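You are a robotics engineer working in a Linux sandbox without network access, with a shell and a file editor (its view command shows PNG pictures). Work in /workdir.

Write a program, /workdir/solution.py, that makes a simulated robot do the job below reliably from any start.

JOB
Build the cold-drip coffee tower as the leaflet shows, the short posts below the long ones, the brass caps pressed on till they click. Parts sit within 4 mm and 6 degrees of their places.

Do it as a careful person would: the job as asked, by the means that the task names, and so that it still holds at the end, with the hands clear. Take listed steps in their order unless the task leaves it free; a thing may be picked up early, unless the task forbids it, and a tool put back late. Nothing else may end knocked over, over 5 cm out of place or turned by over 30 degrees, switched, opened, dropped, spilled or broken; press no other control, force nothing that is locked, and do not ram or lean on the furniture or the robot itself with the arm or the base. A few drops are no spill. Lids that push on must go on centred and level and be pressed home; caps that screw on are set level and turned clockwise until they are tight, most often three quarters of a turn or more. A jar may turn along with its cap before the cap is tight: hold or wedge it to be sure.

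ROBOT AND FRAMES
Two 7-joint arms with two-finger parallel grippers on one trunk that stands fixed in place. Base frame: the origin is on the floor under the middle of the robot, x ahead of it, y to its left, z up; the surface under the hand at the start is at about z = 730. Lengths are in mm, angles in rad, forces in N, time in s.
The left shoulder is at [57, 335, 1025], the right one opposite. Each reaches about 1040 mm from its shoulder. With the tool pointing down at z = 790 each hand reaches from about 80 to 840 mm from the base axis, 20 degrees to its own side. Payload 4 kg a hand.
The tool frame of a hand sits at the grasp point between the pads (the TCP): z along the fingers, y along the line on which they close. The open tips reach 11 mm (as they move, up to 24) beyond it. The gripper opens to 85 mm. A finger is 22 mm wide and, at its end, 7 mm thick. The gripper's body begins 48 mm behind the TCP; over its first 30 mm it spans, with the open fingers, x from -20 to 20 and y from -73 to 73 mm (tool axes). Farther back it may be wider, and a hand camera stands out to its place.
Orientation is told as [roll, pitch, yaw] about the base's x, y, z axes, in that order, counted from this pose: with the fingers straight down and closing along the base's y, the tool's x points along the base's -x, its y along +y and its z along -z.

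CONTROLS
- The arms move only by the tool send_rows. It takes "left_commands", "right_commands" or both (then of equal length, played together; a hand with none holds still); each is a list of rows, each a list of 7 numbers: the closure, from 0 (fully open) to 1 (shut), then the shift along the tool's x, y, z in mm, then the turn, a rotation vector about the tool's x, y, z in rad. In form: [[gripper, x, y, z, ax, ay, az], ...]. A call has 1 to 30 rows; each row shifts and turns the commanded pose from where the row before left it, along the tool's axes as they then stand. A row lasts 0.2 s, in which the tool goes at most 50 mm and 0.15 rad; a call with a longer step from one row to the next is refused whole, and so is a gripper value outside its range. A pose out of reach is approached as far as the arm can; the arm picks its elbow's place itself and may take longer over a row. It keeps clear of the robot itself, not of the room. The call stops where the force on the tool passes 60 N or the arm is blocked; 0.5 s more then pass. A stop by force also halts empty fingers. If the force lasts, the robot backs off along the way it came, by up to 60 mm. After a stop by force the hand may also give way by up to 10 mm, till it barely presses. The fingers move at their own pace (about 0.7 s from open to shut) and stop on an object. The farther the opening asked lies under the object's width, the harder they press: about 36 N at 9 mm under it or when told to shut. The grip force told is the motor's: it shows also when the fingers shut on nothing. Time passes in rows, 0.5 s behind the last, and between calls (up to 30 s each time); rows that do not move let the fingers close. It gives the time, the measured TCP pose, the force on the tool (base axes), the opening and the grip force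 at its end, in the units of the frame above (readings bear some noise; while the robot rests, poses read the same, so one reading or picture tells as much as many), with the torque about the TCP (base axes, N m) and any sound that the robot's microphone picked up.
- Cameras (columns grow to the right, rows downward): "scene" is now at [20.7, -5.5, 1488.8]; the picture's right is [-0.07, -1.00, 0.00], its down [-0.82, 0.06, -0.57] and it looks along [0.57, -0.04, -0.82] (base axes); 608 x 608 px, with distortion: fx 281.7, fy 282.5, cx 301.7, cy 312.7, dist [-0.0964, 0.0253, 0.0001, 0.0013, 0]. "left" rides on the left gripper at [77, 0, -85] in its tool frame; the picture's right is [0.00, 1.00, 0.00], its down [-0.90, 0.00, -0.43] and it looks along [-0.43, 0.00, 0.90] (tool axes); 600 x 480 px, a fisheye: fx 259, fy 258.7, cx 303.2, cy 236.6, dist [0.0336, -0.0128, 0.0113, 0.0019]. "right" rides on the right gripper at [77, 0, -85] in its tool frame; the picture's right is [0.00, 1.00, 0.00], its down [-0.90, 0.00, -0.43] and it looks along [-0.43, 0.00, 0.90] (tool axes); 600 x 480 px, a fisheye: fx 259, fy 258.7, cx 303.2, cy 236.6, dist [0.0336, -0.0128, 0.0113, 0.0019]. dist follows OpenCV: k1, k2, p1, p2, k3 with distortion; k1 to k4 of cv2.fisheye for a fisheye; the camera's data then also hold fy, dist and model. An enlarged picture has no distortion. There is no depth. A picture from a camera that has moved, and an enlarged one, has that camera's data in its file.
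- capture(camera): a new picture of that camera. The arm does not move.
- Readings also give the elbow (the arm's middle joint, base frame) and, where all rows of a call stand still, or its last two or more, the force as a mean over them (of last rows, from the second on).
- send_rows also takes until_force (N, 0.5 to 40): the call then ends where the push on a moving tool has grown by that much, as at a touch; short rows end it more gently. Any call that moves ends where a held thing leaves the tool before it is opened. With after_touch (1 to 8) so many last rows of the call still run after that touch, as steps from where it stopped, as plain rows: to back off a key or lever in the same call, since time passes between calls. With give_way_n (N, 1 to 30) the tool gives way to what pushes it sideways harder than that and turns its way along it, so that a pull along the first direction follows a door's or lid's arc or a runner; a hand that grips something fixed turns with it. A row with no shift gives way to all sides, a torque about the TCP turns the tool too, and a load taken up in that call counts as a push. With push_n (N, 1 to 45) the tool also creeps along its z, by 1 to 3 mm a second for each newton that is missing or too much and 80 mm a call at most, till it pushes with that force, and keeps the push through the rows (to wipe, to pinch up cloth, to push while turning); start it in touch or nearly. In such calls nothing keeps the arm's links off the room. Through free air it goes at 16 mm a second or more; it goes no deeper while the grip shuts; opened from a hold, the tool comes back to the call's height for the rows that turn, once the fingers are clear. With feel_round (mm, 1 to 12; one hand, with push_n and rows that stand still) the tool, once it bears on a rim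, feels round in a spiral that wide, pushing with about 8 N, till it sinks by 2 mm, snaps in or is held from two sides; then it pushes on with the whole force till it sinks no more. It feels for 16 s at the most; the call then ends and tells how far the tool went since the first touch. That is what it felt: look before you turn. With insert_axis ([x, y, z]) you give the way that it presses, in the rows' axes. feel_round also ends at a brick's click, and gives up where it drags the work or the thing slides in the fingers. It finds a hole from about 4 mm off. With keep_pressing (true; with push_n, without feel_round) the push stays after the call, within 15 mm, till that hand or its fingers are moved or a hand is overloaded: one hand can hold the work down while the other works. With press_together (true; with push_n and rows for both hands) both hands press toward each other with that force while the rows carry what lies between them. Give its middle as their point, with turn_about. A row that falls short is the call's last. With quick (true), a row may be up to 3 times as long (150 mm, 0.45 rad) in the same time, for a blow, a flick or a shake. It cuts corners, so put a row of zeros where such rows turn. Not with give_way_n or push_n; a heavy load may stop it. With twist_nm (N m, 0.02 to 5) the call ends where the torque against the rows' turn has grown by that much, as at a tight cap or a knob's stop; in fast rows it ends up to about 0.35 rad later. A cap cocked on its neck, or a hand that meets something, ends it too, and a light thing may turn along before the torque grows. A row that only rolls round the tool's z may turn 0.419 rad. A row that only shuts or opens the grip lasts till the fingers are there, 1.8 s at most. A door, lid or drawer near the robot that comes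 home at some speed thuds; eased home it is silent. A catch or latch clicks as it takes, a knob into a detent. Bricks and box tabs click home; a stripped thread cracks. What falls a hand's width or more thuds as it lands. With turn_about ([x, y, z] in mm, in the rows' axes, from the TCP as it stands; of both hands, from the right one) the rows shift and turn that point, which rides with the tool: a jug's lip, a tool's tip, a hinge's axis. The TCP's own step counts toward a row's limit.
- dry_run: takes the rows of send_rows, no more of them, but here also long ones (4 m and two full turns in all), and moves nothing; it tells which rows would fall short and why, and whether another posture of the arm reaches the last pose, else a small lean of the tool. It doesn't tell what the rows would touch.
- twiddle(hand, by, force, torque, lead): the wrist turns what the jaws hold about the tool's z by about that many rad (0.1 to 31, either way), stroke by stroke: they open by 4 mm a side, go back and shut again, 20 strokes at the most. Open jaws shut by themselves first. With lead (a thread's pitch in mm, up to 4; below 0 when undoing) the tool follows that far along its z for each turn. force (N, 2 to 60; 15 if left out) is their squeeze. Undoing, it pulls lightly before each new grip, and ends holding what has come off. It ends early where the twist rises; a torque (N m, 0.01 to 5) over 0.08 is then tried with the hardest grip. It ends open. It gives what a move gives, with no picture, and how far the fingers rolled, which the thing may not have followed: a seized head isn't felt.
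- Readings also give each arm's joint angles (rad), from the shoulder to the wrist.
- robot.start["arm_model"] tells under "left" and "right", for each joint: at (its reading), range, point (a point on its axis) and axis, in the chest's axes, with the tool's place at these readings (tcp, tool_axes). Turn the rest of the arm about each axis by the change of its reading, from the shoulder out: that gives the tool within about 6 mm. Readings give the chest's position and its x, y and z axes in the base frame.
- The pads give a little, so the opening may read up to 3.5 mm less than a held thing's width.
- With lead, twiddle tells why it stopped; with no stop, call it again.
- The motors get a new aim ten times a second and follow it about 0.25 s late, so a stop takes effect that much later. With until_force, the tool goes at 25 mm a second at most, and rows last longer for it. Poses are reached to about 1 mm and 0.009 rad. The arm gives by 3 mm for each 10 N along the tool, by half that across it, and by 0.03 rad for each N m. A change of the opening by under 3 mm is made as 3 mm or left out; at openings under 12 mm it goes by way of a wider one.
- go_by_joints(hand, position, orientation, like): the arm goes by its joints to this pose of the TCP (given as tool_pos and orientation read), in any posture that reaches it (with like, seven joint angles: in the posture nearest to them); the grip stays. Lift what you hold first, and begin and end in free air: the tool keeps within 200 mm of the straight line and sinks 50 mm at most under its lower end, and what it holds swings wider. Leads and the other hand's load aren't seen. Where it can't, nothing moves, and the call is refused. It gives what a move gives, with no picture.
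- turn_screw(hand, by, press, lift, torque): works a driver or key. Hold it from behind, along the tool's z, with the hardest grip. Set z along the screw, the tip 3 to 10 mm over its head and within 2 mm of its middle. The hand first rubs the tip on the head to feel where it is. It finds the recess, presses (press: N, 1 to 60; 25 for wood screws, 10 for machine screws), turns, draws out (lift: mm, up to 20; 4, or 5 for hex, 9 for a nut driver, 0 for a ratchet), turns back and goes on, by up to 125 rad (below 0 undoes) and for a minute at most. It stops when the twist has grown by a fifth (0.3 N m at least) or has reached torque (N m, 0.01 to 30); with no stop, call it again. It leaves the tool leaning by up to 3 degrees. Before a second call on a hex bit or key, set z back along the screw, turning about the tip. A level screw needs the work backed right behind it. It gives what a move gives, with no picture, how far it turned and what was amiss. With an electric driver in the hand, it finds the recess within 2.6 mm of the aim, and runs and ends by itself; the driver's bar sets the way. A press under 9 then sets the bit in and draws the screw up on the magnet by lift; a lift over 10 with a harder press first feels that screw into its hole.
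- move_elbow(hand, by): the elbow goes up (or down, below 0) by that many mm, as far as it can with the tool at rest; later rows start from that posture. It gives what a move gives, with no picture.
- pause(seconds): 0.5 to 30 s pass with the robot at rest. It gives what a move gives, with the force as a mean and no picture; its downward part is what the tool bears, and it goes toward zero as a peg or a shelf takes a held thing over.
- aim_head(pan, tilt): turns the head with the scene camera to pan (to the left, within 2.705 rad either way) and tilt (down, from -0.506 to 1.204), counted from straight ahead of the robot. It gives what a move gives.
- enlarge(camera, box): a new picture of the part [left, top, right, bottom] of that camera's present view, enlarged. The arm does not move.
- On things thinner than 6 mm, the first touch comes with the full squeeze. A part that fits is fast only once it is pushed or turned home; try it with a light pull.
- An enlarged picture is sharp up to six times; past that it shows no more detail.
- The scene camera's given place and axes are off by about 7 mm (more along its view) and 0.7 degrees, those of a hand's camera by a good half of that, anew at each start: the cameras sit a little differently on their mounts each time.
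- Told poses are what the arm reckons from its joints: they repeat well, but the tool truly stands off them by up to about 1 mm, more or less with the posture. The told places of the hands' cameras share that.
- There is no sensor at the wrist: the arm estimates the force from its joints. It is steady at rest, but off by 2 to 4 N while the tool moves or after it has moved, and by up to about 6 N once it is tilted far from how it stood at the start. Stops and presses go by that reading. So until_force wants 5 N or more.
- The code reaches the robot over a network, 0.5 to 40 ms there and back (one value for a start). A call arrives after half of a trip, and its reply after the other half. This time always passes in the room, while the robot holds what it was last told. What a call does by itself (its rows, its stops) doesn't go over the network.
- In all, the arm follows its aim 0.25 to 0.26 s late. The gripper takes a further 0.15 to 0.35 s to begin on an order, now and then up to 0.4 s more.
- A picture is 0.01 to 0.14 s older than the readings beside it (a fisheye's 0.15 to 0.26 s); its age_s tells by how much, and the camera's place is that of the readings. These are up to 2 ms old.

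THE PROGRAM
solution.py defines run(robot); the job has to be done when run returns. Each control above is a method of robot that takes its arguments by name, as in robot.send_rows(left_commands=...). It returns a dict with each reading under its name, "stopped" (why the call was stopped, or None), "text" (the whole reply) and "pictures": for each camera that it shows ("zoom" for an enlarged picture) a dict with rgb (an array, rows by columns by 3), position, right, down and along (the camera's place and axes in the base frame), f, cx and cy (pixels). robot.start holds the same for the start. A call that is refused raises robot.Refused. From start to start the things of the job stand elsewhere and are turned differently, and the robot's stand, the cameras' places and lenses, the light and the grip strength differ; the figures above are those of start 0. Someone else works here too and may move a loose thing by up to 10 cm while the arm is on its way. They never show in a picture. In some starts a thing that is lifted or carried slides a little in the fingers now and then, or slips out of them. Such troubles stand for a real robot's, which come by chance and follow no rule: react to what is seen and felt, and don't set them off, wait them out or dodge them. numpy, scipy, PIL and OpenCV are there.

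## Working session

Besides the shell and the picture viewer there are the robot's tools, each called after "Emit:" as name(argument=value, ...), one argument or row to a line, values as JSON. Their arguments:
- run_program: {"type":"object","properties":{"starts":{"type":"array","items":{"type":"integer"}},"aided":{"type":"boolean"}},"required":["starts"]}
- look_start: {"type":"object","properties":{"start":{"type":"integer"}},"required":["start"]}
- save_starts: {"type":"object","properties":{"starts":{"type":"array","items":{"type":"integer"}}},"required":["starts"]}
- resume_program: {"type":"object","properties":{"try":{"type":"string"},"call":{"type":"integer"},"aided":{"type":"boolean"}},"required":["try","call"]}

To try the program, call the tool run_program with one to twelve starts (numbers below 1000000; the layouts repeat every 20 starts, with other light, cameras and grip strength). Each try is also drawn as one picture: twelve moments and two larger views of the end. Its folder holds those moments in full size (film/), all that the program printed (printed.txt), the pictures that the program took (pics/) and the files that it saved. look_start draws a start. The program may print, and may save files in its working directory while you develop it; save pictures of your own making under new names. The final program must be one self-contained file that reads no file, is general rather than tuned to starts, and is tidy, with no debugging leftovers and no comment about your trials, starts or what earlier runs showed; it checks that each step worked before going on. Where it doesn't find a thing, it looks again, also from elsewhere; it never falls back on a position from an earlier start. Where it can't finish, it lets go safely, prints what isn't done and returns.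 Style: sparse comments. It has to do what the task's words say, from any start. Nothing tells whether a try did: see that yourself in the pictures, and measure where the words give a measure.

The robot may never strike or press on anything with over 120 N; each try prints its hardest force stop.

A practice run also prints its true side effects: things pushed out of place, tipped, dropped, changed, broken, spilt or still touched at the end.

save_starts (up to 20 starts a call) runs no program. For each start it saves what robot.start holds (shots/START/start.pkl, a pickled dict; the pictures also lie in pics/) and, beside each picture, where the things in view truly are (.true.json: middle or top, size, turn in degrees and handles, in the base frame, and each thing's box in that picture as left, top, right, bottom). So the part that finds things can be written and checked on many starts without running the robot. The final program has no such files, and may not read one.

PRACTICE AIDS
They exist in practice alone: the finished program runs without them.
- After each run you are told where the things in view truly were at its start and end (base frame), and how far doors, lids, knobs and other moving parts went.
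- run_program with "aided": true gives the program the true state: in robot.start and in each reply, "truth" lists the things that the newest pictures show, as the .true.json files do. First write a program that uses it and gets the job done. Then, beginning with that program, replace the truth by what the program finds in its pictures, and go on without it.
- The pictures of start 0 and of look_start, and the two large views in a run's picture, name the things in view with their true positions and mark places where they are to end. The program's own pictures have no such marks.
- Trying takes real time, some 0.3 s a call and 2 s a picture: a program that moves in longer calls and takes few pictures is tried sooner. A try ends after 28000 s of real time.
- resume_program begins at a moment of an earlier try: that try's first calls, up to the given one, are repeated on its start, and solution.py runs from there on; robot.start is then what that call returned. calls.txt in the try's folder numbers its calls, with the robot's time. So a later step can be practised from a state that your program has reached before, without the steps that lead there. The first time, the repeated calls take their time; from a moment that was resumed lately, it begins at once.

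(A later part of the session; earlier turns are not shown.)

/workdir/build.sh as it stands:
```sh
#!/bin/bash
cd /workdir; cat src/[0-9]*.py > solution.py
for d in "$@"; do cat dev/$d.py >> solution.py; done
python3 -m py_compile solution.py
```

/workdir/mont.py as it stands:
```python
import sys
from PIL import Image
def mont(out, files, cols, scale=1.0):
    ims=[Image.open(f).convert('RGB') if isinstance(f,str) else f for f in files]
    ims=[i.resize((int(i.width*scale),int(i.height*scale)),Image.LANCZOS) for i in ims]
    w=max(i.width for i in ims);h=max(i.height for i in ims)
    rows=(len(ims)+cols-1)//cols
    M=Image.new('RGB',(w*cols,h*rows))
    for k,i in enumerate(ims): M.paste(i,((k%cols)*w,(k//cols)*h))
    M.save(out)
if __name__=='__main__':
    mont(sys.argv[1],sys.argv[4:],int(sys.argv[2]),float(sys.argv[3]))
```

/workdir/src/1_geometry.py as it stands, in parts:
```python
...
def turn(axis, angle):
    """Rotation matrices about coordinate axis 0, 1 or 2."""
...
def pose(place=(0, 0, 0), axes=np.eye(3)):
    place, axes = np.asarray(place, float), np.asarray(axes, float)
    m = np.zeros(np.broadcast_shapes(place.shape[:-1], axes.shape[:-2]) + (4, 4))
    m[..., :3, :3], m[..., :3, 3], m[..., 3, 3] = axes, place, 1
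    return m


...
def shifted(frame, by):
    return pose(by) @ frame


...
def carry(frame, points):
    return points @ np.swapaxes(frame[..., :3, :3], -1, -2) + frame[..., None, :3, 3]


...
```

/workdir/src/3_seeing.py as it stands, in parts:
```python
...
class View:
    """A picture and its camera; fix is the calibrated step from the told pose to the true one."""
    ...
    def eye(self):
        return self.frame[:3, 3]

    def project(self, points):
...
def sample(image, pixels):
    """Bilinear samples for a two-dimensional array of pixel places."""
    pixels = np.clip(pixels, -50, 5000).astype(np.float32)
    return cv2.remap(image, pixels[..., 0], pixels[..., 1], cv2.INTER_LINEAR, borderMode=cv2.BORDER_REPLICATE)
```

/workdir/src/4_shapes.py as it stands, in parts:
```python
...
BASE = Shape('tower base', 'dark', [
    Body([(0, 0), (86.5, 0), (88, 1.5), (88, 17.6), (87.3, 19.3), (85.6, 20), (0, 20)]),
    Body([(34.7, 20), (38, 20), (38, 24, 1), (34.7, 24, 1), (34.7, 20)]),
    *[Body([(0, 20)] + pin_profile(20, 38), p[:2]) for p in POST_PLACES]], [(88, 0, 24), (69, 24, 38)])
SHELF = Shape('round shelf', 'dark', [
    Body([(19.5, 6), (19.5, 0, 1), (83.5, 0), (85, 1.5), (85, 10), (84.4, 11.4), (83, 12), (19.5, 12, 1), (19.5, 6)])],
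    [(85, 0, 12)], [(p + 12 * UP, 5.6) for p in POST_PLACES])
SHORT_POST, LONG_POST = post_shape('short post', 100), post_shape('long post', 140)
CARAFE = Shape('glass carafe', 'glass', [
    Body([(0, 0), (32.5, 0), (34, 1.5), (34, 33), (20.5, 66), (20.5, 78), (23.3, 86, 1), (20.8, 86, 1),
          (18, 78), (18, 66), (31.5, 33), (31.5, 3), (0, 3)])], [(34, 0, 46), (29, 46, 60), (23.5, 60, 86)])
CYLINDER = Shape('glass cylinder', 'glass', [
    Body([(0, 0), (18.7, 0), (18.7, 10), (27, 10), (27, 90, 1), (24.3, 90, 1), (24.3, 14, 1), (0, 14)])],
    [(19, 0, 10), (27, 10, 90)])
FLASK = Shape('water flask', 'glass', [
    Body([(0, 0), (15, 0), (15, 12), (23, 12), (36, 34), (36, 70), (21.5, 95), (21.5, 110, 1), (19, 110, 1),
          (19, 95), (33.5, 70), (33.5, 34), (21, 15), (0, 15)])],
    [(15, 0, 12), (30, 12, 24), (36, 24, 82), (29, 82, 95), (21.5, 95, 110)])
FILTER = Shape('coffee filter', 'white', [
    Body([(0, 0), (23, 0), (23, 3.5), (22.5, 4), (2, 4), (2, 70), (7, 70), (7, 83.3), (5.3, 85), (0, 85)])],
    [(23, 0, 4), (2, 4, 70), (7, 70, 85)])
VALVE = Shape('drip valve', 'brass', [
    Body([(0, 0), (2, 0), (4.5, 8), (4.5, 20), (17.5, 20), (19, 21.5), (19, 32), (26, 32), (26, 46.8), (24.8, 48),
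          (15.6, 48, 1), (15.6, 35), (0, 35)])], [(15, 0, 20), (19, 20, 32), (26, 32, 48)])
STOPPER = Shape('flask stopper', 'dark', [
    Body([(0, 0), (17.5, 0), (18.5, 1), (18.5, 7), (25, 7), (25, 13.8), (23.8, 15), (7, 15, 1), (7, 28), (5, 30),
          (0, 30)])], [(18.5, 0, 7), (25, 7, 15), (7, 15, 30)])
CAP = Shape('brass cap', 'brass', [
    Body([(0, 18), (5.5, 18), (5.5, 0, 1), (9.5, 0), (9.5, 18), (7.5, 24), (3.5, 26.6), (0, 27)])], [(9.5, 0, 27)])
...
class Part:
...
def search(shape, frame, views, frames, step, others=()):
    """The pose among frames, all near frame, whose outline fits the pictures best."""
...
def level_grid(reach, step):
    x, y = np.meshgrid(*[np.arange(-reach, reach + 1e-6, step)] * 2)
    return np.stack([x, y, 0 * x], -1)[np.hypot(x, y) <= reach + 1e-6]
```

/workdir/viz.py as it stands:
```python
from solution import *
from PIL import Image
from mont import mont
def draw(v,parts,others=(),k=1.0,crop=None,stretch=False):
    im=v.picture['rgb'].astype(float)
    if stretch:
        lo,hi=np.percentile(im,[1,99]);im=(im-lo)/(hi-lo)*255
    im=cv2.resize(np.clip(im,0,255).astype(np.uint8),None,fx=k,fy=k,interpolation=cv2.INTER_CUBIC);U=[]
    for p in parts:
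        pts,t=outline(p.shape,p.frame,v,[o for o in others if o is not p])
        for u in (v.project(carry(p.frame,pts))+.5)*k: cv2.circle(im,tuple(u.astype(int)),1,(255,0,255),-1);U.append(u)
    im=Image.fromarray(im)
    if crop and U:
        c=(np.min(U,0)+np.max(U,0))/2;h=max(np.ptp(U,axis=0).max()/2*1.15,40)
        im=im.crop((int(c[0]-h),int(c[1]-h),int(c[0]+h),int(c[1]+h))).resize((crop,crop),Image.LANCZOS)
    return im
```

Emit:
run_program(
  starts=[0,1,2,3,4,5,6,7,8,9],
)

```text
start 0: the program ran to its end; ended at 11 s after 11 calls; force stops 0; side effects: none; picture: runs/007_start0/film.png
truly, at the start (base frame, mm): tower base middle [640.0, -45.0, 749.0], turned -90.0 degrees; glass carafe middle [494.0, -209.0, 773.0], turned -103.0 degrees; short post middle [478.0, 220.0, 808.0], turned -84.0 degrees; short post middle [484.0, 160.0, 808.0], turned -84.0 degrees; short post middle [491.0, 100.0, 808.0], turned -84.0 degrees; round shelf middle [705.0, 170.0, 736.0], turned -75.0 degrees; long post middle [537.0, 226.0, 828.0], turned -84.0 degrees; long post middle [544.0, 166.0, 828.0], turned -84.0 degrees; long post middle [551.0, 107.0, 828.0], turned -84.0 degrees; round shelf middle [678.0, -253.0, 736.0], turned -112.0 degrees; glass cylinder middle [480.0, -60.0, 775.0], turned 80.0 degrees; coffee filter middle [631.0, -492.0, 772.0], turned -9.0 degrees; drip valve middle [506.0, -307.0, 754.0], turned -166.0 degrees; water flask middle [687.0, -415.0, 811.0], turned -90.0 degrees; flask stopper middle [507.0, -396.0, 745.0], turned 8.0 degrees; brass cap middle [704.0, 313.0, 739.0], turned 169.0 degrees
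truly, at the end (base frame, mm): tower base middle [640.0, -45.0, 749.0], turned -90.0 degrees; glass carafe middle [494.0, -209.0, 773.0], turned -103.0 degrees; short post middle [478.0, 220.0, 808.0], turned -84.0 degrees; short post middle [484.0, 160.0, 808.0], turned -84.0 degrees; short post middle [491.0, 100.0, 808.0], turned -84.0 degrees; round shelf middle [705.0, 170.0, 736.0], turned -75.0 degrees; long post middle [537.0, 226.0, 828.0], turned -84.0 degrees; long post middle [544.0, 166.0, 828.0], turned -84.0 degrees; long post middle [551.0, 107.0, 828.0], turned -84.0 degrees; round shelf middle [678.0, -253.0, 736.0], turned -112.0 degrees; glass cylinder middle [480.0, -60.0, 775.0], turned 80.0 degrees; coffee filter middle [631.0, -492.0, 772.0], turned -9.0 degrees; drip valve middle [506.0, -307.0, 754.0], turned -166.0 degrees; water flask middle [687.0, -415.0, 811.0], turned -90.0 degrees; flask stopper middle [507.0, -396.0, 745.0], turned 8.0 degrees; brass cap middle [704.0, 313.0, 739.0], turned 169.0 degrees

start 1: the program ran to its end; ended at 12 s after 11 calls; force stops 0; side effects: none; picture: runs/007_start1/film.png
truly, at the start (base frame, mm): tower base middle [581.0, -34.0, 749.0], turned -92.0 degrees; glass carafe middle [429.0, -225.0, 773.0], turned -48.0 degrees; short post middle [428.0, 241.0, 808.0], turned -85.0 degrees; short post middle [434.0, 181.0, 808.0], turned -85.0 degrees; short post middle [439.0, 121.0, 808.0], turned -85.0 degrees; round shelf middle [636.0, 167.0, 736.0], turned 2.0 degrees; long post middle [488.0, 246.0, 828.0], turned -85.0 degrees; long post middle [493.0, 186.0, 828.0], turned -85.0 degrees; long post middle [499.0, 126.0, 828.0], turned -85.0 degrees; round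 shelf middle [628.0, -243.0, 736.0], turned -103.0 degrees; glass cylinder middle [421.0, -54.0, 775.0], turned 85.0 degrees; coffee filter middle [474.0, -346.0, 772.0], turned 160.0 degrees; drip valve middle [541.0, -418.0, 754.0], turned -1.0 degrees; water flask middle [717.0, -417.0, 811.0], turned -91.0 degrees; flask stopper middle [429.0, -470.0, 745.0], turned 30.0 degrees; brass cap middle [489.0, 324.0, 739.0], turned -94.0 degrees
truly, at the end (base frame, mm): tower base middle [581.0, -34.0, 749.0], turned -92.0 degrees; glass carafe middle [429.0, -225.0, 773.0], turned -48.0 degrees; short post middle [428.0, 241.0, 808.0], turned -85.0 degrees; short post middle [434.0, 181.0, 808.0], turned -85.0 degrees; short post middle [439.0, 121.0, 808.0], turned -85.0 degrees; round shelf middle [636.0, 167.0, 736.0], turned 2.0 degrees; long post middle [488.0, 246.0, 828.0], turned -85.0 degrees; long post middle [493.0, 186.0, 828.0], turned -85.0 degrees; long post middle [499.0, 126.0, 828.0], turned -85.0 degrees; round shelf middle [628.0, -243.0, 736.0], turned -103.0 degrees; glass cylinder middle [421.0, -54.0, 775.0], turned 85.0 degrees; coffee filter middle [474.0, -346.0, 772.0], turned 160.0 degrees; drip valve middle [541.0, -418.0, 754.0], turned -1.0 degrees; water flask middle [717.0, -417.0, 811.0], turned -91.0 degrees; flask stopper middle [429.0, -470.0, 745.0], turned 30.0 degrees; brass cap middle [489.0, 324.0, 739.0], turned -94.0 degrees

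start 2: the program ran to its end; ended at 11 s after 11 calls; force stops 0; side effects: none; picture: runs/007_start2/film.png
truly, at the start (base frame, mm): tower base middle [619.0, -31.0, 749.0], turned -91.0 degrees; glass carafe middle [457.0, -30.0, 773.0], turned 141.0 degrees; short post middle [468.0, 251.0, 808.0], turned -88.0 degrees; short post middle [470.0, 191.0, 808.0], turned -88.0 degrees; short post middle [473.0, 131.0, 808.0], turned -88.0 degrees; round shelf middle [704.0, 249.0, 736.0], turned -15.0 degrees; long post middle [528.0, 253.0, 828.0], turned -88.0 degrees; long post middle [530.0, 193.0, 828.0], turned -88.0 degrees; long post middle [532.0, 133.0, 828.0], turned -88.0 degrees; round shelf middle [663.0, -244.0, 736.0], turned -105.0 degrees; glass cylinder middle [508.0, -206.0, 775.0], turned -67.0 degrees; coffee filter middle [493.0, -311.0, 772.0], turned 7.0 degrees; drip valve middle [572.0, -483.0, 754.0], turned 106.0 degrees; water flask middle [688.0, -412.0, 811.0], turned -91.0 degrees; flask stopper middle [483.0, -418.0, 745.0], turned -166.0 degrees; brass cap middle [488.0, 319.0, 739.0], turned -158.0 degrees
truly, at the end (base frame, mm): tower base middle [619.0, -31.0, 749.0], turned -91.0 degrees; glass carafe middle [457.0, -30.0, 773.0], turned 141.0 degrees; short post middle [468.0, 251.0, 808.0], turned -88.0 degrees; short post middle [470.0, 191.0, 808.0], turned -88.0 degrees; short post middle [473.0, 131.0, 808.0], turned -88.0 degrees; round shelf middle [704.0, 249.0, 736.0], turned -15.0 degrees; long post middle [528.0, 253.0, 828.0], turned -88.0 degrees; long post middle [530.0, 193.0, 828.0], turned -88.0 degrees; long post middle [532.0, 133.0, 828.0], turned -88.0 degrees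; round shelf middle [663.0, -244.0, 736.0], turned -105.0 degrees; glass cylinder middle [508.0, -206.0, 775.0], turned -67.0 degrees; coffee filter middle [493.0, -311.0, 772.0], turned 7.0 degrees; drip valve middle [572.0, -483.0, 754.0], turned 106.0 degrees; water flask middle [688.0, -412.0, 811.0], turned -91.0 degrees; flask stopper middle [483.0, -418.0, 745.0], turned -166.0 degrees; brass cap middle [488.0, 319.0, 739.0], turned -158.0 degrees

start 3: the program ran to its end; ended at 11 s after 11 calls; force stops 0; side effects: none; picture: runs/007_start3/film.png
truly, at the start (base frame, mm): tower base middle [596.0, 20.0, 749.0], turned -86.0 degrees; glass carafe middle [439.0, -105.0, 773.0], turned 111.0 degrees; short post middle [424.0, 305.0, 808.0], turned -82.0 degrees; short post middle [433.0, 245.0, 808.0], turned -82.0 degrees; short post middle [442.0, 186.0, 808.0], turned -82.0 degrees; round shelf middle [668.0, 264.0, 736.0], turned -80.0 degrees; long post middle [484.0, 314.0, 828.0], turned -82.0 degrees; long post middle [492.0, 254.0, 828.0], turned -82.0 degrees; long post middle [501.0, 195.0, 828.0], turned -82.0 degrees; round shelf middle [620.0, -205.0, 736.0], turned -115.0 degrees; glass cylinder middle [451.0, -224.0, 775.0], turned -74.0 degrees; coffee filter middle [464.0, -303.0, 772.0], turned -4.0 degrees; drip valve middle [516.0, -391.0, 754.0], turned 86.0 degrees; water flask middle [683.0, -371.0, 811.0], turned -89.0 degrees; flask stopper middle [439.0, -404.0, 745.0], turned -57.0 degrees; brass cap middle [427.0, 59.0, 739.0], turned 174.0 degrees
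truly, at the end (base frame, mm): tower base middle [596.0, 20.0, 749.0], turned -86.0 degrees; glass carafe middle [439.0, -105.0, 773.0], turned 111.0 degrees; short post middle [424.0, 305.0, 808.0], turned -82.0 degrees; short post middle [433.0, 245.0, 808.0], turned -82.0 degrees; short post middle [442.0, 186.0, 808.0], turned -82.0 degrees; round shelf middle [668.0, 264.0, 736.0], turned -80.0 degrees; long post middle [484.0, 314.0, 828.0], turned -82.0 degrees; long post middle [492.0, 254.0, 828.0], turned -82.0 degrees; long post middle [501.0, 195.0, 828.0], turned -82.0 degrees; round shelf middle [620.0, -205.0, 736.0], turned -115.0 degrees; glass cylinder middle [451.0, -224.0, 775.0], turned -74.0 degrees; coffee filter middle [464.0, -303.0, 772.0], turned -4.0 degrees; drip valve middle [516.0, -391.0, 754.0], turned 86.0 degrees; water flask middle [683.0, -371.0, 811.0], turned -89.0 degrees; flask stopper middle [439.0, -404.0, 745.0], turned -57.0 degrees; brass cap middle [427.0, 59.0, 739.0], turned 174.0 degrees

start 4: the program ran to its end; ended at 12 s after 11 calls; force stops 0; side effects: none; picture: runs/007_start4/film.png
truly, at the start (base frame, mm): tower base middle [635.0, -52.0, 749.0], turned -92.0 degrees; glass carafe middle [482.0, -77.0, 773.0], turned -99.0 degrees; short post middle [487.0, 228.0, 808.0], turned -94.0 degrees; short post middle [482.0, 168.0, 808.0], turned -94.0 degrees; short post middle [478.0, 108.0, 808.0], turned -94.0 degrees; round shelf middle [738.0, 169.0, 736.0], turned -84.0 degrees; long post middle [546.0, 224.0, 828.0], turned -94.0 degrees; long post middle [542.0, 164.0, 828.0], turned -94.0 degrees; long post middle [538.0, 104.0, 828.0], turned -94.0 degrees; round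 shelf middle [801.0, -279.0, 736.0], turned -179.0 degrees; glass cylinder middle [538.0, -214.0, 775.0], turned 126.0 degrees; coffee filter middle [472.0, -359.0, 772.0], turned -102.0 degrees; drip valve middle [658.0, -440.0, 760.0], turned -98.0 degrees; water flask middle [731.0, -451.0, 811.0], turned -98.0 degrees; flask stopper middle [574.0, -433.0, 745.0], turned -80.0 degrees; brass cap middle [694.0, 383.0, 739.0], turned 1.0 degrees
truly, at the end (base frame, mm): tower base middle [635.0, -52.0, 749.0], turned -92.0 degrees; glass carafe middle [482.0, -77.0, 773.0], turned -99.0 degrees; short post middle [487.0, 228.0, 808.0], turned -94.0 degrees; short post middle [482.0, 168.0, 808.0], turned -94.0 degrees; short post middle [478.0, 108.0, 808.0], turned -94.0 degrees; round shelf middle [738.0, 169.0, 736.0], turned -84.0 degrees; long post middle [546.0, 224.0, 828.0], turned -94.0 degrees; long post middle [542.0, 164.0, 828.0], turned -94.0 degrees; long post middle [538.0, 104.0, 828.0], turned -94.0 degrees; round shelf middle [801.0, -279.0, 736.0], turned -179.0 degrees; glass cylinder middle [538.0, -214.0, 775.0], turned 126.0 degrees; coffee filter middle [472.0, -359.0, 772.0], turned -102.0 degrees; drip valve middle [658.0, -440.0, 760.0], turned -98.0 degrees; water flask middle [731.0, -451.0, 811.0], turned -98.0 degrees; flask stopper middle [574.0, -433.0, 745.0], turned -80.0 degrees; brass cap middle [694.0, 383.0, 739.0], turned 1.0 degrees

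start 5: the program ran to its end; ended at 12 s after 11 calls; force stops 0; side effects: none; picture: runs/007_start5/film.png
truly, at the start (base frame, mm): tower base middle [534.0, 0.0, 749.0], turned -91.0 degrees; glass carafe middle [353.0, -15.0, 773.0], turned 173.0 degrees; short post middle [323.0, 240.0, 808.0], turned -86.0 degrees; short post middle [327.0, 180.0, 808.0], turned -86.0 degrees; short post middle [331.0, 120.0, 808.0], turned -86.0 degrees; round shelf middle [547.0, 225.0, 736.0], turned -85.0 degrees; long post middle [383.0, 244.0, 828.0], turned -86.0 degrees; long post middle [387.0, 184.0, 828.0], turned -86.0 degrees; long post middle [391.0, 124.0, 828.0], turned -86.0 degrees; round shelf middle [675.0, -198.0, 736.0], turned 6.0 degrees; glass cylinder middle [427.0, -209.0, 775.0], turned 141.0 degrees; coffee filter middle [333.0, -289.0, 772.0], turned 125.0 degrees; drip valve middle [453.0, -415.0, 760.0], turned -82.0 degrees; water flask middle [526.0, -405.0, 811.0], turned -82.0 degrees; flask stopper middle [341.0, -110.0, 745.0], turned -92.0 degrees; brass cap middle [372.0, 324.0, 739.0], turned 155.0 degrees
truly, at the end (base frame, mm): tower base middle [534.0, 0.0, 749.0], turned -91.0 degrees; glass carafe middle [353.0, -15.0, 773.0], turned 173.0 degrees; short post middle [323.0, 240.0, 808.0], turned -86.0 degrees; short post middle [327.0, 180.0, 808.0], turned -86.0 degrees; short post middle [331.0, 120.0, 808.0], turned -86.0 degrees; round shelf middle [547.0, 225.0, 736.0], turned -85.0 degrees; long post middle [383.0, 244.0, 828.0], turned -86.0 degrees; long post middle [387.0, 184.0, 828.0], turned -86.0 degrees; long post middle [391.0, 124.0, 828.0], turned -86.0 degrees; round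 shelf middle [675.0, -198.0, 736.0], turned 6.0 degrees; glass cylinder middle [427.0, -209.0, 775.0], turned 141.0 degrees; coffee filter middle [333.0, -289.0, 772.0], turned 125.0 degrees; drip valve middle [453.0, -415.0, 760.0], turned -82.0 degrees; water flask middle [526.0, -405.0, 811.0], turned -82.0 degrees; flask stopper middle [341.0, -110.0, 745.0], turned -92.0 degrees; brass cap middle [372.0, 324.0, 739.0], turned 155.0 degrees

start 6: the program ran to its end; ended at 11 s after 11 calls; force stops 0; side effects: none; picture: runs/007_start6/film.png
truly, at the start (base frame, mm): tower base middle [606.0, -2.0, 749.0], turned 1.0 degrees; glass carafe middle [636.0, -189.0, 773.0], turned 164.0 degrees; short post middle [530.0, 266.0, 808.0], turned -87.0 degrees; short post middle [534.0, 206.0, 808.0], turned -87.0 degrees; short post middle [537.0, 146.0, 808.0], turned -87.0 degrees; round shelf middle [741.0, 250.0, 736.0], turned -81.0 degrees; long post middle [590.0, 269.0, 828.0], turned -87.0 degrees; long post middle [593.0, 209.0, 828.0], turned -87.0 degrees; long post middle [597.0, 149.0, 828.0], turned -87.0 degrees; round shelf middle [887.0, -154.0, 736.0], turned 148.0 degrees; glass cylinder middle [545.0, -150.0, 775.0], turned -91.0 degrees; coffee filter middle [650.0, -284.0, 772.0], turned 129.0 degrees; drip valve middle [617.0, -401.0, 754.0], turned 118.0 degrees; water flask middle [858.0, -338.0, 811.0], turned -90.0 degrees; flask stopper middle [517.0, -395.0, 745.0], turned 86.0 degrees; brass cap middle [541.0, 332.0, 739.0], turned 19.0 degrees
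truly, at the end (base frame, mm): tower base middle [606.0, -2.0, 749.0], turned 1.0 degrees; glass carafe middle [636.0, -189.0, 773.0], turned 164.0 degrees; short post middle [530.0, 266.0, 808.0], turned -87.0 degrees; short post middle [534.0, 206.0, 808.0], turned -87.0 degrees; short post middle [537.0, 146.0, 808.0], turned -87.0 degrees; round shelf middle [741.0, 250.0, 736.0], turned -81.0 degrees; long post middle [590.0, 269.0, 828.0], turned -87.0 degrees; long post middle [593.0, 209.0, 828.0], turned -87.0 degrees; long post middle [597.0, 149.0, 828.0], turned -87.0 degrees; round shelf middle [887.0, -154.0, 736.0], turned 148.0 degrees; glass cylinder middle [545.0, -150.0, 775.0], turned -91.0 degrees; coffee filter middle [650.0, -284.0, 772.0], turned 129.0 degrees; drip valve middle [617.0, -401.0, 754.0], turned 118.0 degrees; water flask middle [858.0, -338.0, 811.0], turned -90.0 degrees; flask stopper middle [517.0, -395.0, 745.0], turned 86.0 degrees; brass cap middle [541.0, 332.0, 739.0], turned 19.0 degrees

start 7: the program ran to its end; ended at 11 s after 11 calls; force stops 0; side effects: none; picture: runs/007_start7/film.png
truly, at the start (base frame, mm): tower base middle [590.0, 5.0, 749.0], turned -90.0 degrees; glass carafe middle [432.0, -24.0, 773.0], turned 113.0 degrees; short post middle [454.0, 295.0, 808.0], turned -91.0 degrees; short post middle [454.0, 235.0, 808.0], turned -91.0 degrees; short post middle [453.0, 175.0, 808.0], turned -91.0 degrees; round shelf middle [679.0, 274.0, 736.0], turned 2.0 degrees; long post middle [514.0, 295.0, 828.0], turned -91.0 degrees; long post middle [514.0, 235.0, 828.0], turned -91.0 degrees; long post middle [513.0, 175.0, 828.0], turned -91.0 degrees; round shelf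 middle [711.0, -228.0, 736.0], turned 21.0 degrees; glass cylinder middle [440.0, -243.0, 775.0], turned -162.0 degrees; coffee filter middle [453.0, -123.0, 772.0], turned 61.0 degrees; drip valve middle [599.0, -403.0, 760.0], turned -88.0 degrees; water flask middle [673.0, -400.0, 811.0], turned -88.0 degrees; flask stopper middle [524.0, -238.0, 745.0], turned -60.0 degrees; brass cap middle [641.0, 149.0, 739.0], turned 89.0 degrees
truly, at the end (base frame, mm): tower base middle [590.0, 5.0, 749.0], turned -90.0 degrees; glass carafe middle [432.0, -24.0, 773.0], turned 113.0 degrees; short post middle [454.0, 295.0, 808.0], turned -91.0 degrees; short post middle [454.0, 235.0, 808.0], turned -91.0 degrees; short post middle [453.0, 175.0, 808.0], turned -91.0 degrees; round shelf middle [679.0, 274.0, 736.0], turned 2.0 degrees; long post middle [514.0, 295.0, 828.0], turned -91.0 degrees; long post middle [514.0, 235.0, 828.0], turned -91.0 degrees; long post middle [513.0, 175.0, 828.0], turned -91.0 degrees; round shelf middle [711.0, -228.0, 736.0], turned 21.0 degrees; glass cylinder middle [440.0, -243.0, 775.0], turned -162.0 degrees; coffee filter middle [453.0, -123.0, 772.0], turned 61.0 degrees; drip valve middle [599.0, -403.0, 760.0], turned -88.0 degrees; water flask middle [673.0, -400.0, 811.0], turned -88.0 degrees; flask stopper middle [524.0, -238.0, 745.0], turned -60.0 degrees; brass cap middle [641.0, 149.0, 739.0], turned 89.0 degrees

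start 8: the program ran to its end; ended at 11 s after 11 calls; force stops 0; side effects: none; picture: runs/007_start8/film.png
truly, at the start (base frame, mm): tower base middle [490.0, 5.0, 749.0], turned -90.0 degrees; glass carafe middle [316.0, 73.0, 773.0], turned 29.0 degrees; short post middle [355.0, 280.0, 808.0], turned -90.0 degrees; short post middle [355.0, 220.0, 808.0], turned -90.0 degrees; short post middle [355.0, 160.0, 808.0], turned -90.0 degrees; round shelf middle [555.0, 220.0, 736.0], turned -75.0 degrees; long post middle [415.0, 280.0, 828.0], turned -90.0 degrees; long post middle [415.0, 220.0, 828.0], turned -90.0 degrees; long post middle [415.0, 160.0, 828.0], turned -90.0 degrees; round shelf middle [551.0, -201.0, 736.0], turned -93.0 degrees; glass cylinder middle [339.0, -230.0, 775.0], turned -161.0 degrees; coffee filter middle [406.0, -144.0, 772.0], turned 128.0 degrees; drip valve middle [546.0, -410.0, 760.0], turned -69.0 degrees; water flask middle [615.0, -384.0, 811.0], turned -69.0 degrees; flask stopper middle [405.0, -375.0, 745.0], turned -142.0 degrees; brass cap middle [512.0, 390.0, 739.0], turned -168.0 degrees
truly, at the end (base frame, mm): tower base middle [490.0, 5.0, 749.0], turned -90.0 degrees; glass carafe middle [316.0, 73.0, 773.0], turned 29.0 degrees; short post middle [355.0, 280.0, 808.0], turned -90.0 degrees; short post middle [355.0, 220.0, 808.0], turned -90.0 degrees; short post middle [355.0, 160.0, 808.0], turned -90.0 degrees; round shelf middle [555.0, 220.0, 736.0], turned -75.0 degrees; long post middle [415.0, 280.0, 828.0], turned -90.0 degrees; long post middle [415.0, 220.0, 828.0], turned -90.0 degrees; long post middle [415.0, 160.0, 828.0], turned -90.0 degrees; round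 shelf middle [551.0, -201.0, 736.0], turned -93.0 degrees; glass cylinder middle [339.0, -230.0, 775.0], turned -161.0 degrees; coffee filter middle [406.0, -144.0, 772.0], turned 128.0 degrees; drip valve middle [546.0, -410.0, 760.0], turned -69.0 degrees; water flask middle [615.0, -384.0, 811.0], turned -69.0 degrees; flask stopper middle [405.0, -375.0, 745.0], turned -142.0 degrees; brass cap middle [512.0, 390.0, 739.0], turned -168.0 degrees

start 9: the program ran to its end; ended at 12 s after 11 calls; force stops 0; side effects: none; picture: runs/007_start9/film.png
truly, at the start (base frame, mm): tower base middle [690.0, -45.0, 749.0], turned -90.0 degrees; glass carafe middle [538.0, -37.0, 773.0], turned -23.0 degrees; short post middle [551.0, 230.0, 808.0], turned -89.0 degrees; short post middle [552.0, 170.0, 808.0], turned -89.0 degrees; short post middle [554.0, 110.0, 808.0], turned -89.0 degrees; round shelf middle [765.0, 180.0, 736.0], turned -75.0 degrees; long post middle [611.0, 231.0, 828.0], turned -89.0 degrees; long post middle [612.0, 171.0, 828.0], turned -89.0 degrees; long post middle [614.0, 111.0, 828.0], turned -89.0 degrees; round shelf middle [794.0, -244.0, 736.0], turned -92.0 degrees; glass cylinder middle [568.0, -338.0, 775.0], turned -95.0 degrees; coffee filter middle [545.0, -160.0, 772.0], turned -42.0 degrees; drip valve middle [651.0, -450.0, 760.0], turned -92.0 degrees; water flask middle [725.0, -452.0, 811.0], turned -92.0 degrees; flask stopper middle [533.0, -438.0, 745.0], turned -121.0 degrees; brass cap middle [523.0, 384.0, 739.0], turned -162.0 degrees
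truly, at the end (base frame, mm): tower base middle [690.0, -45.0, 749.0], turned -90.0 degrees; glass carafe middle [538.0, -37.0, 773.0], turned -23.0 degrees; short post middle [551.0, 230.0, 808.0], turned -89.0 degrees; short post middle [552.0, 170.0, 808.0], turned -89.0 degrees; short post middle [554.0, 110.0, 808.0], turned -89.0 degrees; round shelf middle [765.0, 180.0, 736.0], turned -75.0 degrees; long post middle [611.0, 231.0, 828.0], turned -89.0 degrees; long post middle [612.0, 171.0, 828.0], turned -89.0 degrees; long post middle [614.0, 111.0, 828.0], turned -89.0 degrees; round shelf middle [794.0, -244.0, 736.0], turned -92.0 degrees; glass cylinder middle [568.0, -338.0, 775.0], turned -95.0 degrees; coffee filter middle [545.0, -160.0, 772.0], turned -42.0 degrees; drip valve middle [651.0, -450.0, 760.0], turned -92.0 degrees; water flask middle [725.0, -452.0, 811.0], turned -92.0 degrees; flask stopper middle [533.0, -438.0, 745.0], turned -121.0 degrees; brass cap middle [523.0, 384.0, 739.0], turned -162.0 degrees
```

```bash
cd /workdir; ls runs; python3 mont.py my/a.png 3 0.8 $(ls $(ls -d runs/*start6)/pics/*zoom.png)
```

```text
001_start0
003_start0
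004_start0
005_start0
006_start0
007_start0
007_start1
007_start2
007_start3
007_start4
007_start5
007_start6
007_start7
007_start8
007_start9
```

View /workdir/my/a.png

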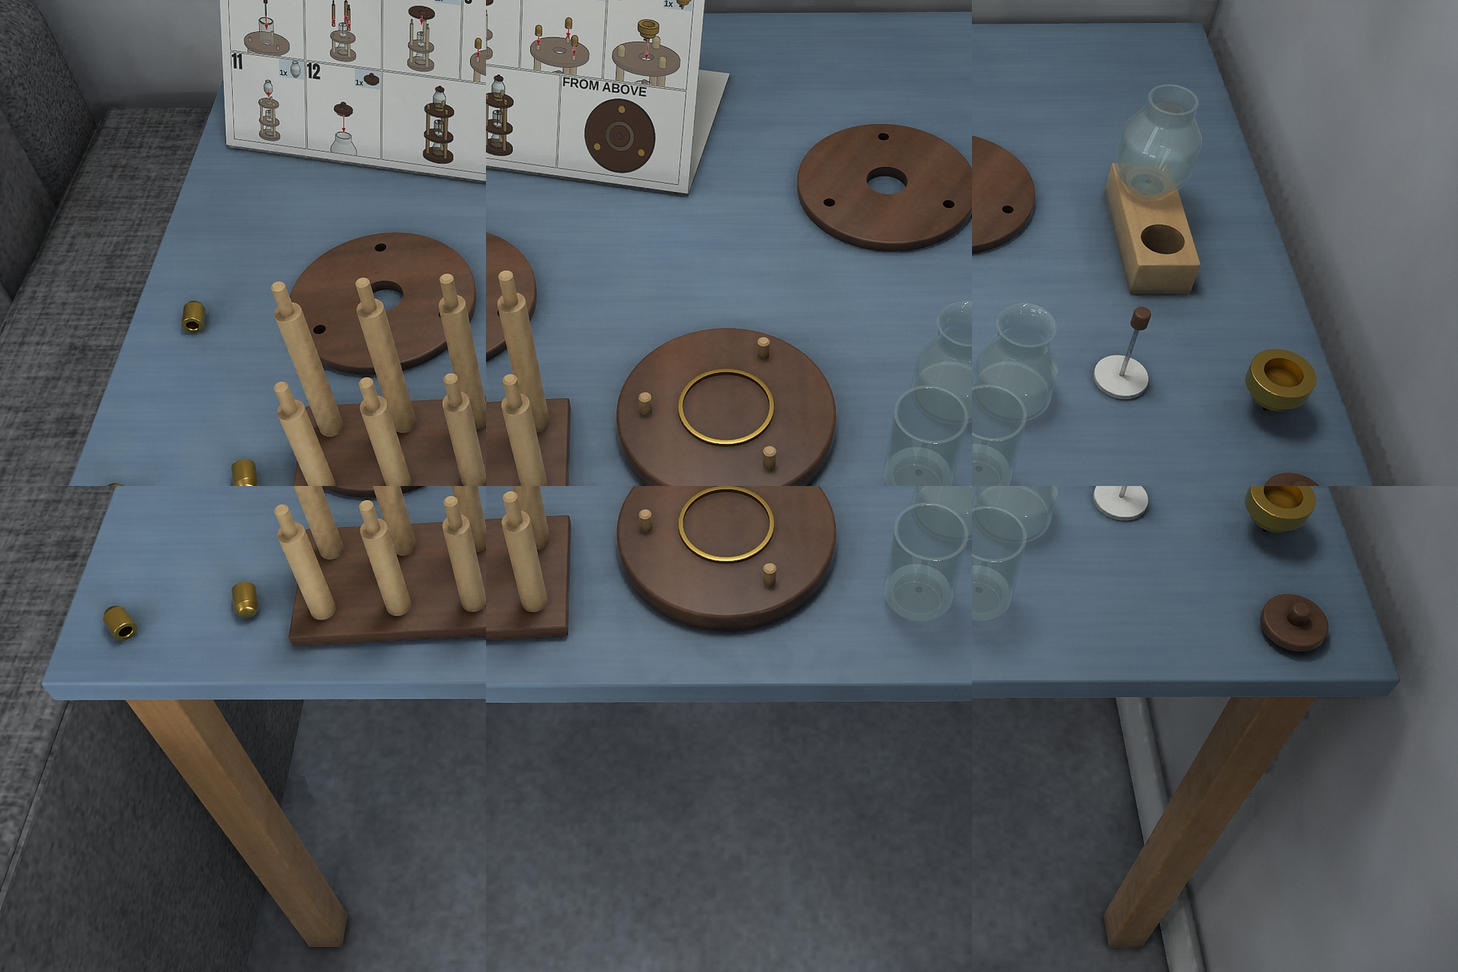

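```bash
cd /workdir
cat >> src/3_seeing.py <<'EOF'
def stitch(pictures):
    """Joins enlargements from one camera pose into one picture."""
    f = np.mean([p['f'] for p in pictures])
    spans = np.array([(np.array([[0, 0], p['rgb'].shape[1::-1]]) - [p['cx'], p['cy']]) * f / p['f'] for p in pictures])
    low = spans[:, 0].min(0)
    size = tuple((spans[:, 1].max(0) - low).astype(int))
    total, weight = np.zeros((*size[::-1], 3), np.float32), np.zeros(size[::-1], np.float32)
    for p, span in zip(pictures, spans):
        warp = np.c_[np.eye(2) * f / p['f'], span[0] - low]
        cover = cv2.warpAffine(np.ones(p['rgb'].shape[:2], np.float32), warp, size) > 0.999
        total[cover] += cv2.warpAffine(p['rgb'].astype(np.float32), warp, size)[cover]
        weight += cover
    return dict(pictures[0], rgb=total / np.maximum(weight, 1)[..., None], f=f, cx=-low[0], cy=-low[1])


def log_colours(rgb):
    """Red and blue against green, and brightness, as logarithms."""
    r, g, b = np.moveaxis(np.log(np.asarray(rgb, np.float32) + 6), -1, 0)
    return np.stack([r - g, b - g, g], -1)


EOF
./build.sh; cat >> viz.py <<'EOF'
import json,pickle
SH={s.name:s for s in(BASE,SHELF,SHORT_POST,LONG_POST,CARAFE,CYLINDER,FLASK,FILTER,VALVE,STOPPER,CAP)}
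def true_frame(o):
    sh=SH[o['name']]
    if o['tilt']<5: return pose([*o['centre'][:2],o['foot_top_z'][0]],turn(2,np.radians(o['yaw']+90)))
    A=turn(2,np.radians(o['yaw']))@turn(1,np.radians(o['tilt']));return pose(o['centre']-A[:,2]*sh.height/2,A)
def truth(s):
    seen={}
    for c in('scene','left','right'):
        for o in json.load(open(f'/workdir/shots/{s%20}/pics/000_{c}.true.json'))['things']: seen[o['name'],tuple(o['centre'])]=o
    return [Part(SH[o['name']],true_frame(o)) for o in seen.values()]
EOF
cat > t2.py <<'EOF'
from viz import *
im=np.zeros((700,1500,3),np.uint8)+40
for s in range(10):
    log=pickle.load(open(f'runs/007_start{s}/log.pkl','rb'));v=View(stitch(log[1:]),np.zeros(6))
    rgb=cv2.GaussianBlur(v.picture['rgb'],(0,0),1.5);C=log_colours(rgb)
    g=level_grid(250,5)+[620,-50,730];T=np.median(sample(C,v.project(g)[None])[0],0)
    print(s,T.round(2),end=' ')
    y,x=np.random.randint(0,520,60000),np.random.randint(0,C.shape[1],60000);c=C[y,x]-T;k=rgb[y,x].max(1)>10
    for a,col in zip(c[k],rgb[y,x][k]):
        if abs(a[1]+.6)<1.1 and -.3<a[0]<1.1:
            col=np.clip(col*1.5,0,255);X=int((a[0]+.3)*530)
            im[int(np.clip((.2-a[1])*400,0,699)),X]=col;im[int(np.clip((1-a[2])*250,0,699)),750+X]=col
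for a in np.arange(-.2,1.1,.2):
    for o in(0,750): cv2.putText(im,'|%.1f'%a,(o+int((a+.3)*530),12),0,.4,(255,255,255))
for b in np.arange(0,-1.6,-.2): cv2.putText(im,'_%.1f'%b,(0,int((.2-b)*400)),0,.4,(255,255,255))
for b in np.arange(.8,-1.7,-.4): cv2.putText(im,'_%.1f'%b,(750,int((1-b)*250)),0,.4,(255,255,255))
Image.fromarray(im).save('my/a.png')
EOF
python3 t2.py
```

```text
0 [-0.13  0.09  4.73] 1 [-0.11  0.03  4.72] 2 [-0.12  0.11  4.69] 3 [-0.13  0.06  4.74] 4 [-0.14  0.1   4.86] 5 [-0.12  0.1   4.64] 6 [-0.16  0.12  4.72] 7 [-0.14  0.11  4.59] 8 [-0.02  0.04  4.79] 9 [-0.28  0.19  4.86] 
```

View /workdir/my/a.png

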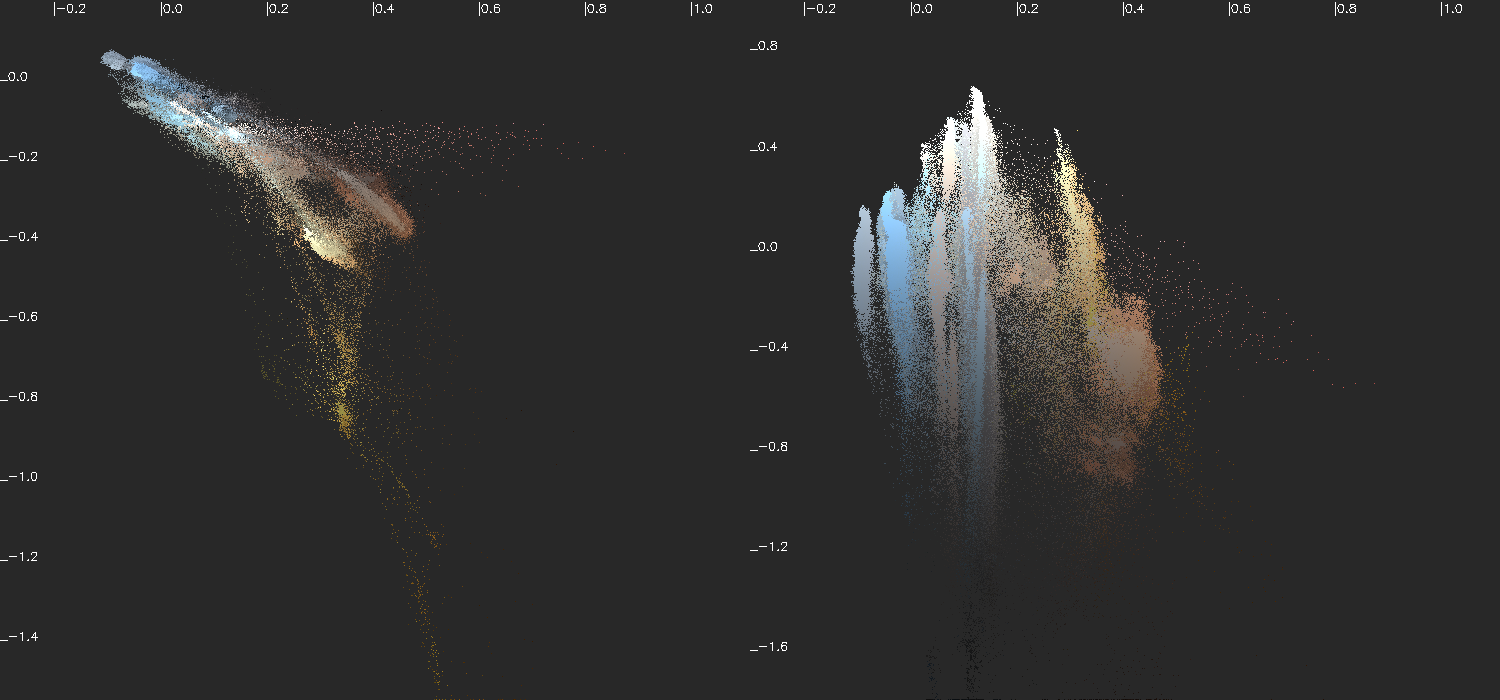

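```bash
cd /workdir; cat > t2.py <<'EOF'
from viz import *
for s in range(10):
    log=pickle.load(open(f'runs/007_start{s}/log.pkl','rb'));v=View(stitch(log[1:]),np.zeros(6))
    rgb=cv2.GaussianBlur(v.picture['rgb'],(0,0),1.5);C=log_colours(rgb)
    g=level_grid(350,5)+[620,-50,730];c=sample(C,v.project(g)[None])[0];k=c[:,1]-c[:,0];T=np.median(c[k>np.percentile(k,65)],0)
    out=[]
    for p in truth(s):
        if p.shape in(CARAFE,CYLINDER,FILTER,STOPPER,FLASK,VALVE):
            F=search(p.shape,p.frame,[v],shifted(p.frame,level_grid(24,1.5)),1.5)
            z={CARAFE:35,CYLINDER:50,FILTER:4,STOPPER:15,FLASK:75,VALVE:40}[p.shape]
            c=sample(C,v.project(carry(F,level_grid(18,2)+[0,0,z]))[None])[0]-T
            out.append(p.shape.name[-6:]+str(np.median(c,0).round(2).tolist()).replace('0000','')[:0]+' '.join('%.2f'%x for x in np.median(c,0)))
    print(s,T.round(2),' | '.join(out),(F[:2,3]-p.frame[:2,3]).round())
EOF
python3 t2.py
```

```text
0 [-0.16  0.11  4.85] carafe0.02 -0.09 -0.14 | linder-0.01 -0.08 -0.12 | filter0.16 -0.15 0.21 |  valve0.42 -0.97 -0.45 |  flask0.03 -0.10 -0.09 | topper0.45 -0.33 -0.87 [-204. -699.]
1 [-0.14  0.05  4.73] carafe0.04 -0.08 -0.04 | linder0.03 -0.08 -0.02 | filter0.17 -0.15 0.37 |  valve0.49 -1.19 -0.58 |  flask0.05 -0.10 0.05 | topper0.01 -0.00 -0.45 [ -61. -831.]
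2 [-0.15  0.12  4.7 ] carafe0.04 -0.11 0.08 | linder0.01 -0.10 -0.04 | filter0.17 -0.16 0.41 |  valve0.52 -1.27 -0.63 |  flask0.05 -0.12 0.04 | topper0.45 -0.34 -0.88 [ -18. -730.]
3 [-0.15  0.07  4.73] carafe0.04 -0.08 0.02 | linder0.01 -0.08 -0.07 | filter0.17 -0.15 0.43 |  valve0.48 -1.17 -0.56 |  flask0.04 -0.09 0.06 | topper0.45 -0.35 -0.84 [  -4. -468.]
4 [-0.16  0.12  4.86] carafe0.02 -0.08 0.03 | linder-0.01 -0.07 -0.04 | filter0.17 -0.15 0.35 |  valve0.52 -1.31 -0.66 |  flask0.05 -0.11 -0.06 | topper0.45 -0.35 -0.84 [-129. -811.]
5 [-0.14  0.12  4.61] carafe0.03 -0.08 0.22 | linder0.01 -0.09 0.13 | filter0.16 -0.15 0.49 |  valve0.49 -1.18 -0.40 |  flask0.05 -0.11 0.14 | topper0.35 -0.24 -0.32 [ -51. -425.]
6 [-0.17  0.13  4.75] carafe0.03 -0.10 0.04 | linder0.01 -0.09 -0.04 | filter0.17 -0.16 0.45 |  valve0.50 -1.22 -0.56 |  flask0.04 -0.11 0.11 | topper0.45 -0.34 -0.79 [ -13. -717.]
7 [-0.15  0.12  4.57] carafe0.03 -0.08 0.11 | linder0.01 -0.09 -0.02 | filter0.17 -0.16 0.52 |  valve0.50 -1.28 -0.55 |  flask0.04 -0.11 0.06 | topper0.43 -0.32 -0.59 [-115. -369.]
8 [-0.1   0.09  4.77] carafe0.04 -0.08 0.07 | linder0.02 -0.08 -0.09 | filter0.17 -0.16 0.53 |  valve0.48 -1.17 -0.59 |  flask0.04 -0.11 -0.01 | topper0.45 -0.34 -0.69 [-125. -766.]
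9 [-0.3   0.21  4.89] carafe0.04 -0.10 0.17 | linder0.01 -0.09 0.05 | filter0.17 -0.15 0.49 |  valve0.52 -1.36 -0.42 |  flask0.06 -0.12 0.17 | topper0.44 -0.33 -0.82 [  -4. -825.]
```

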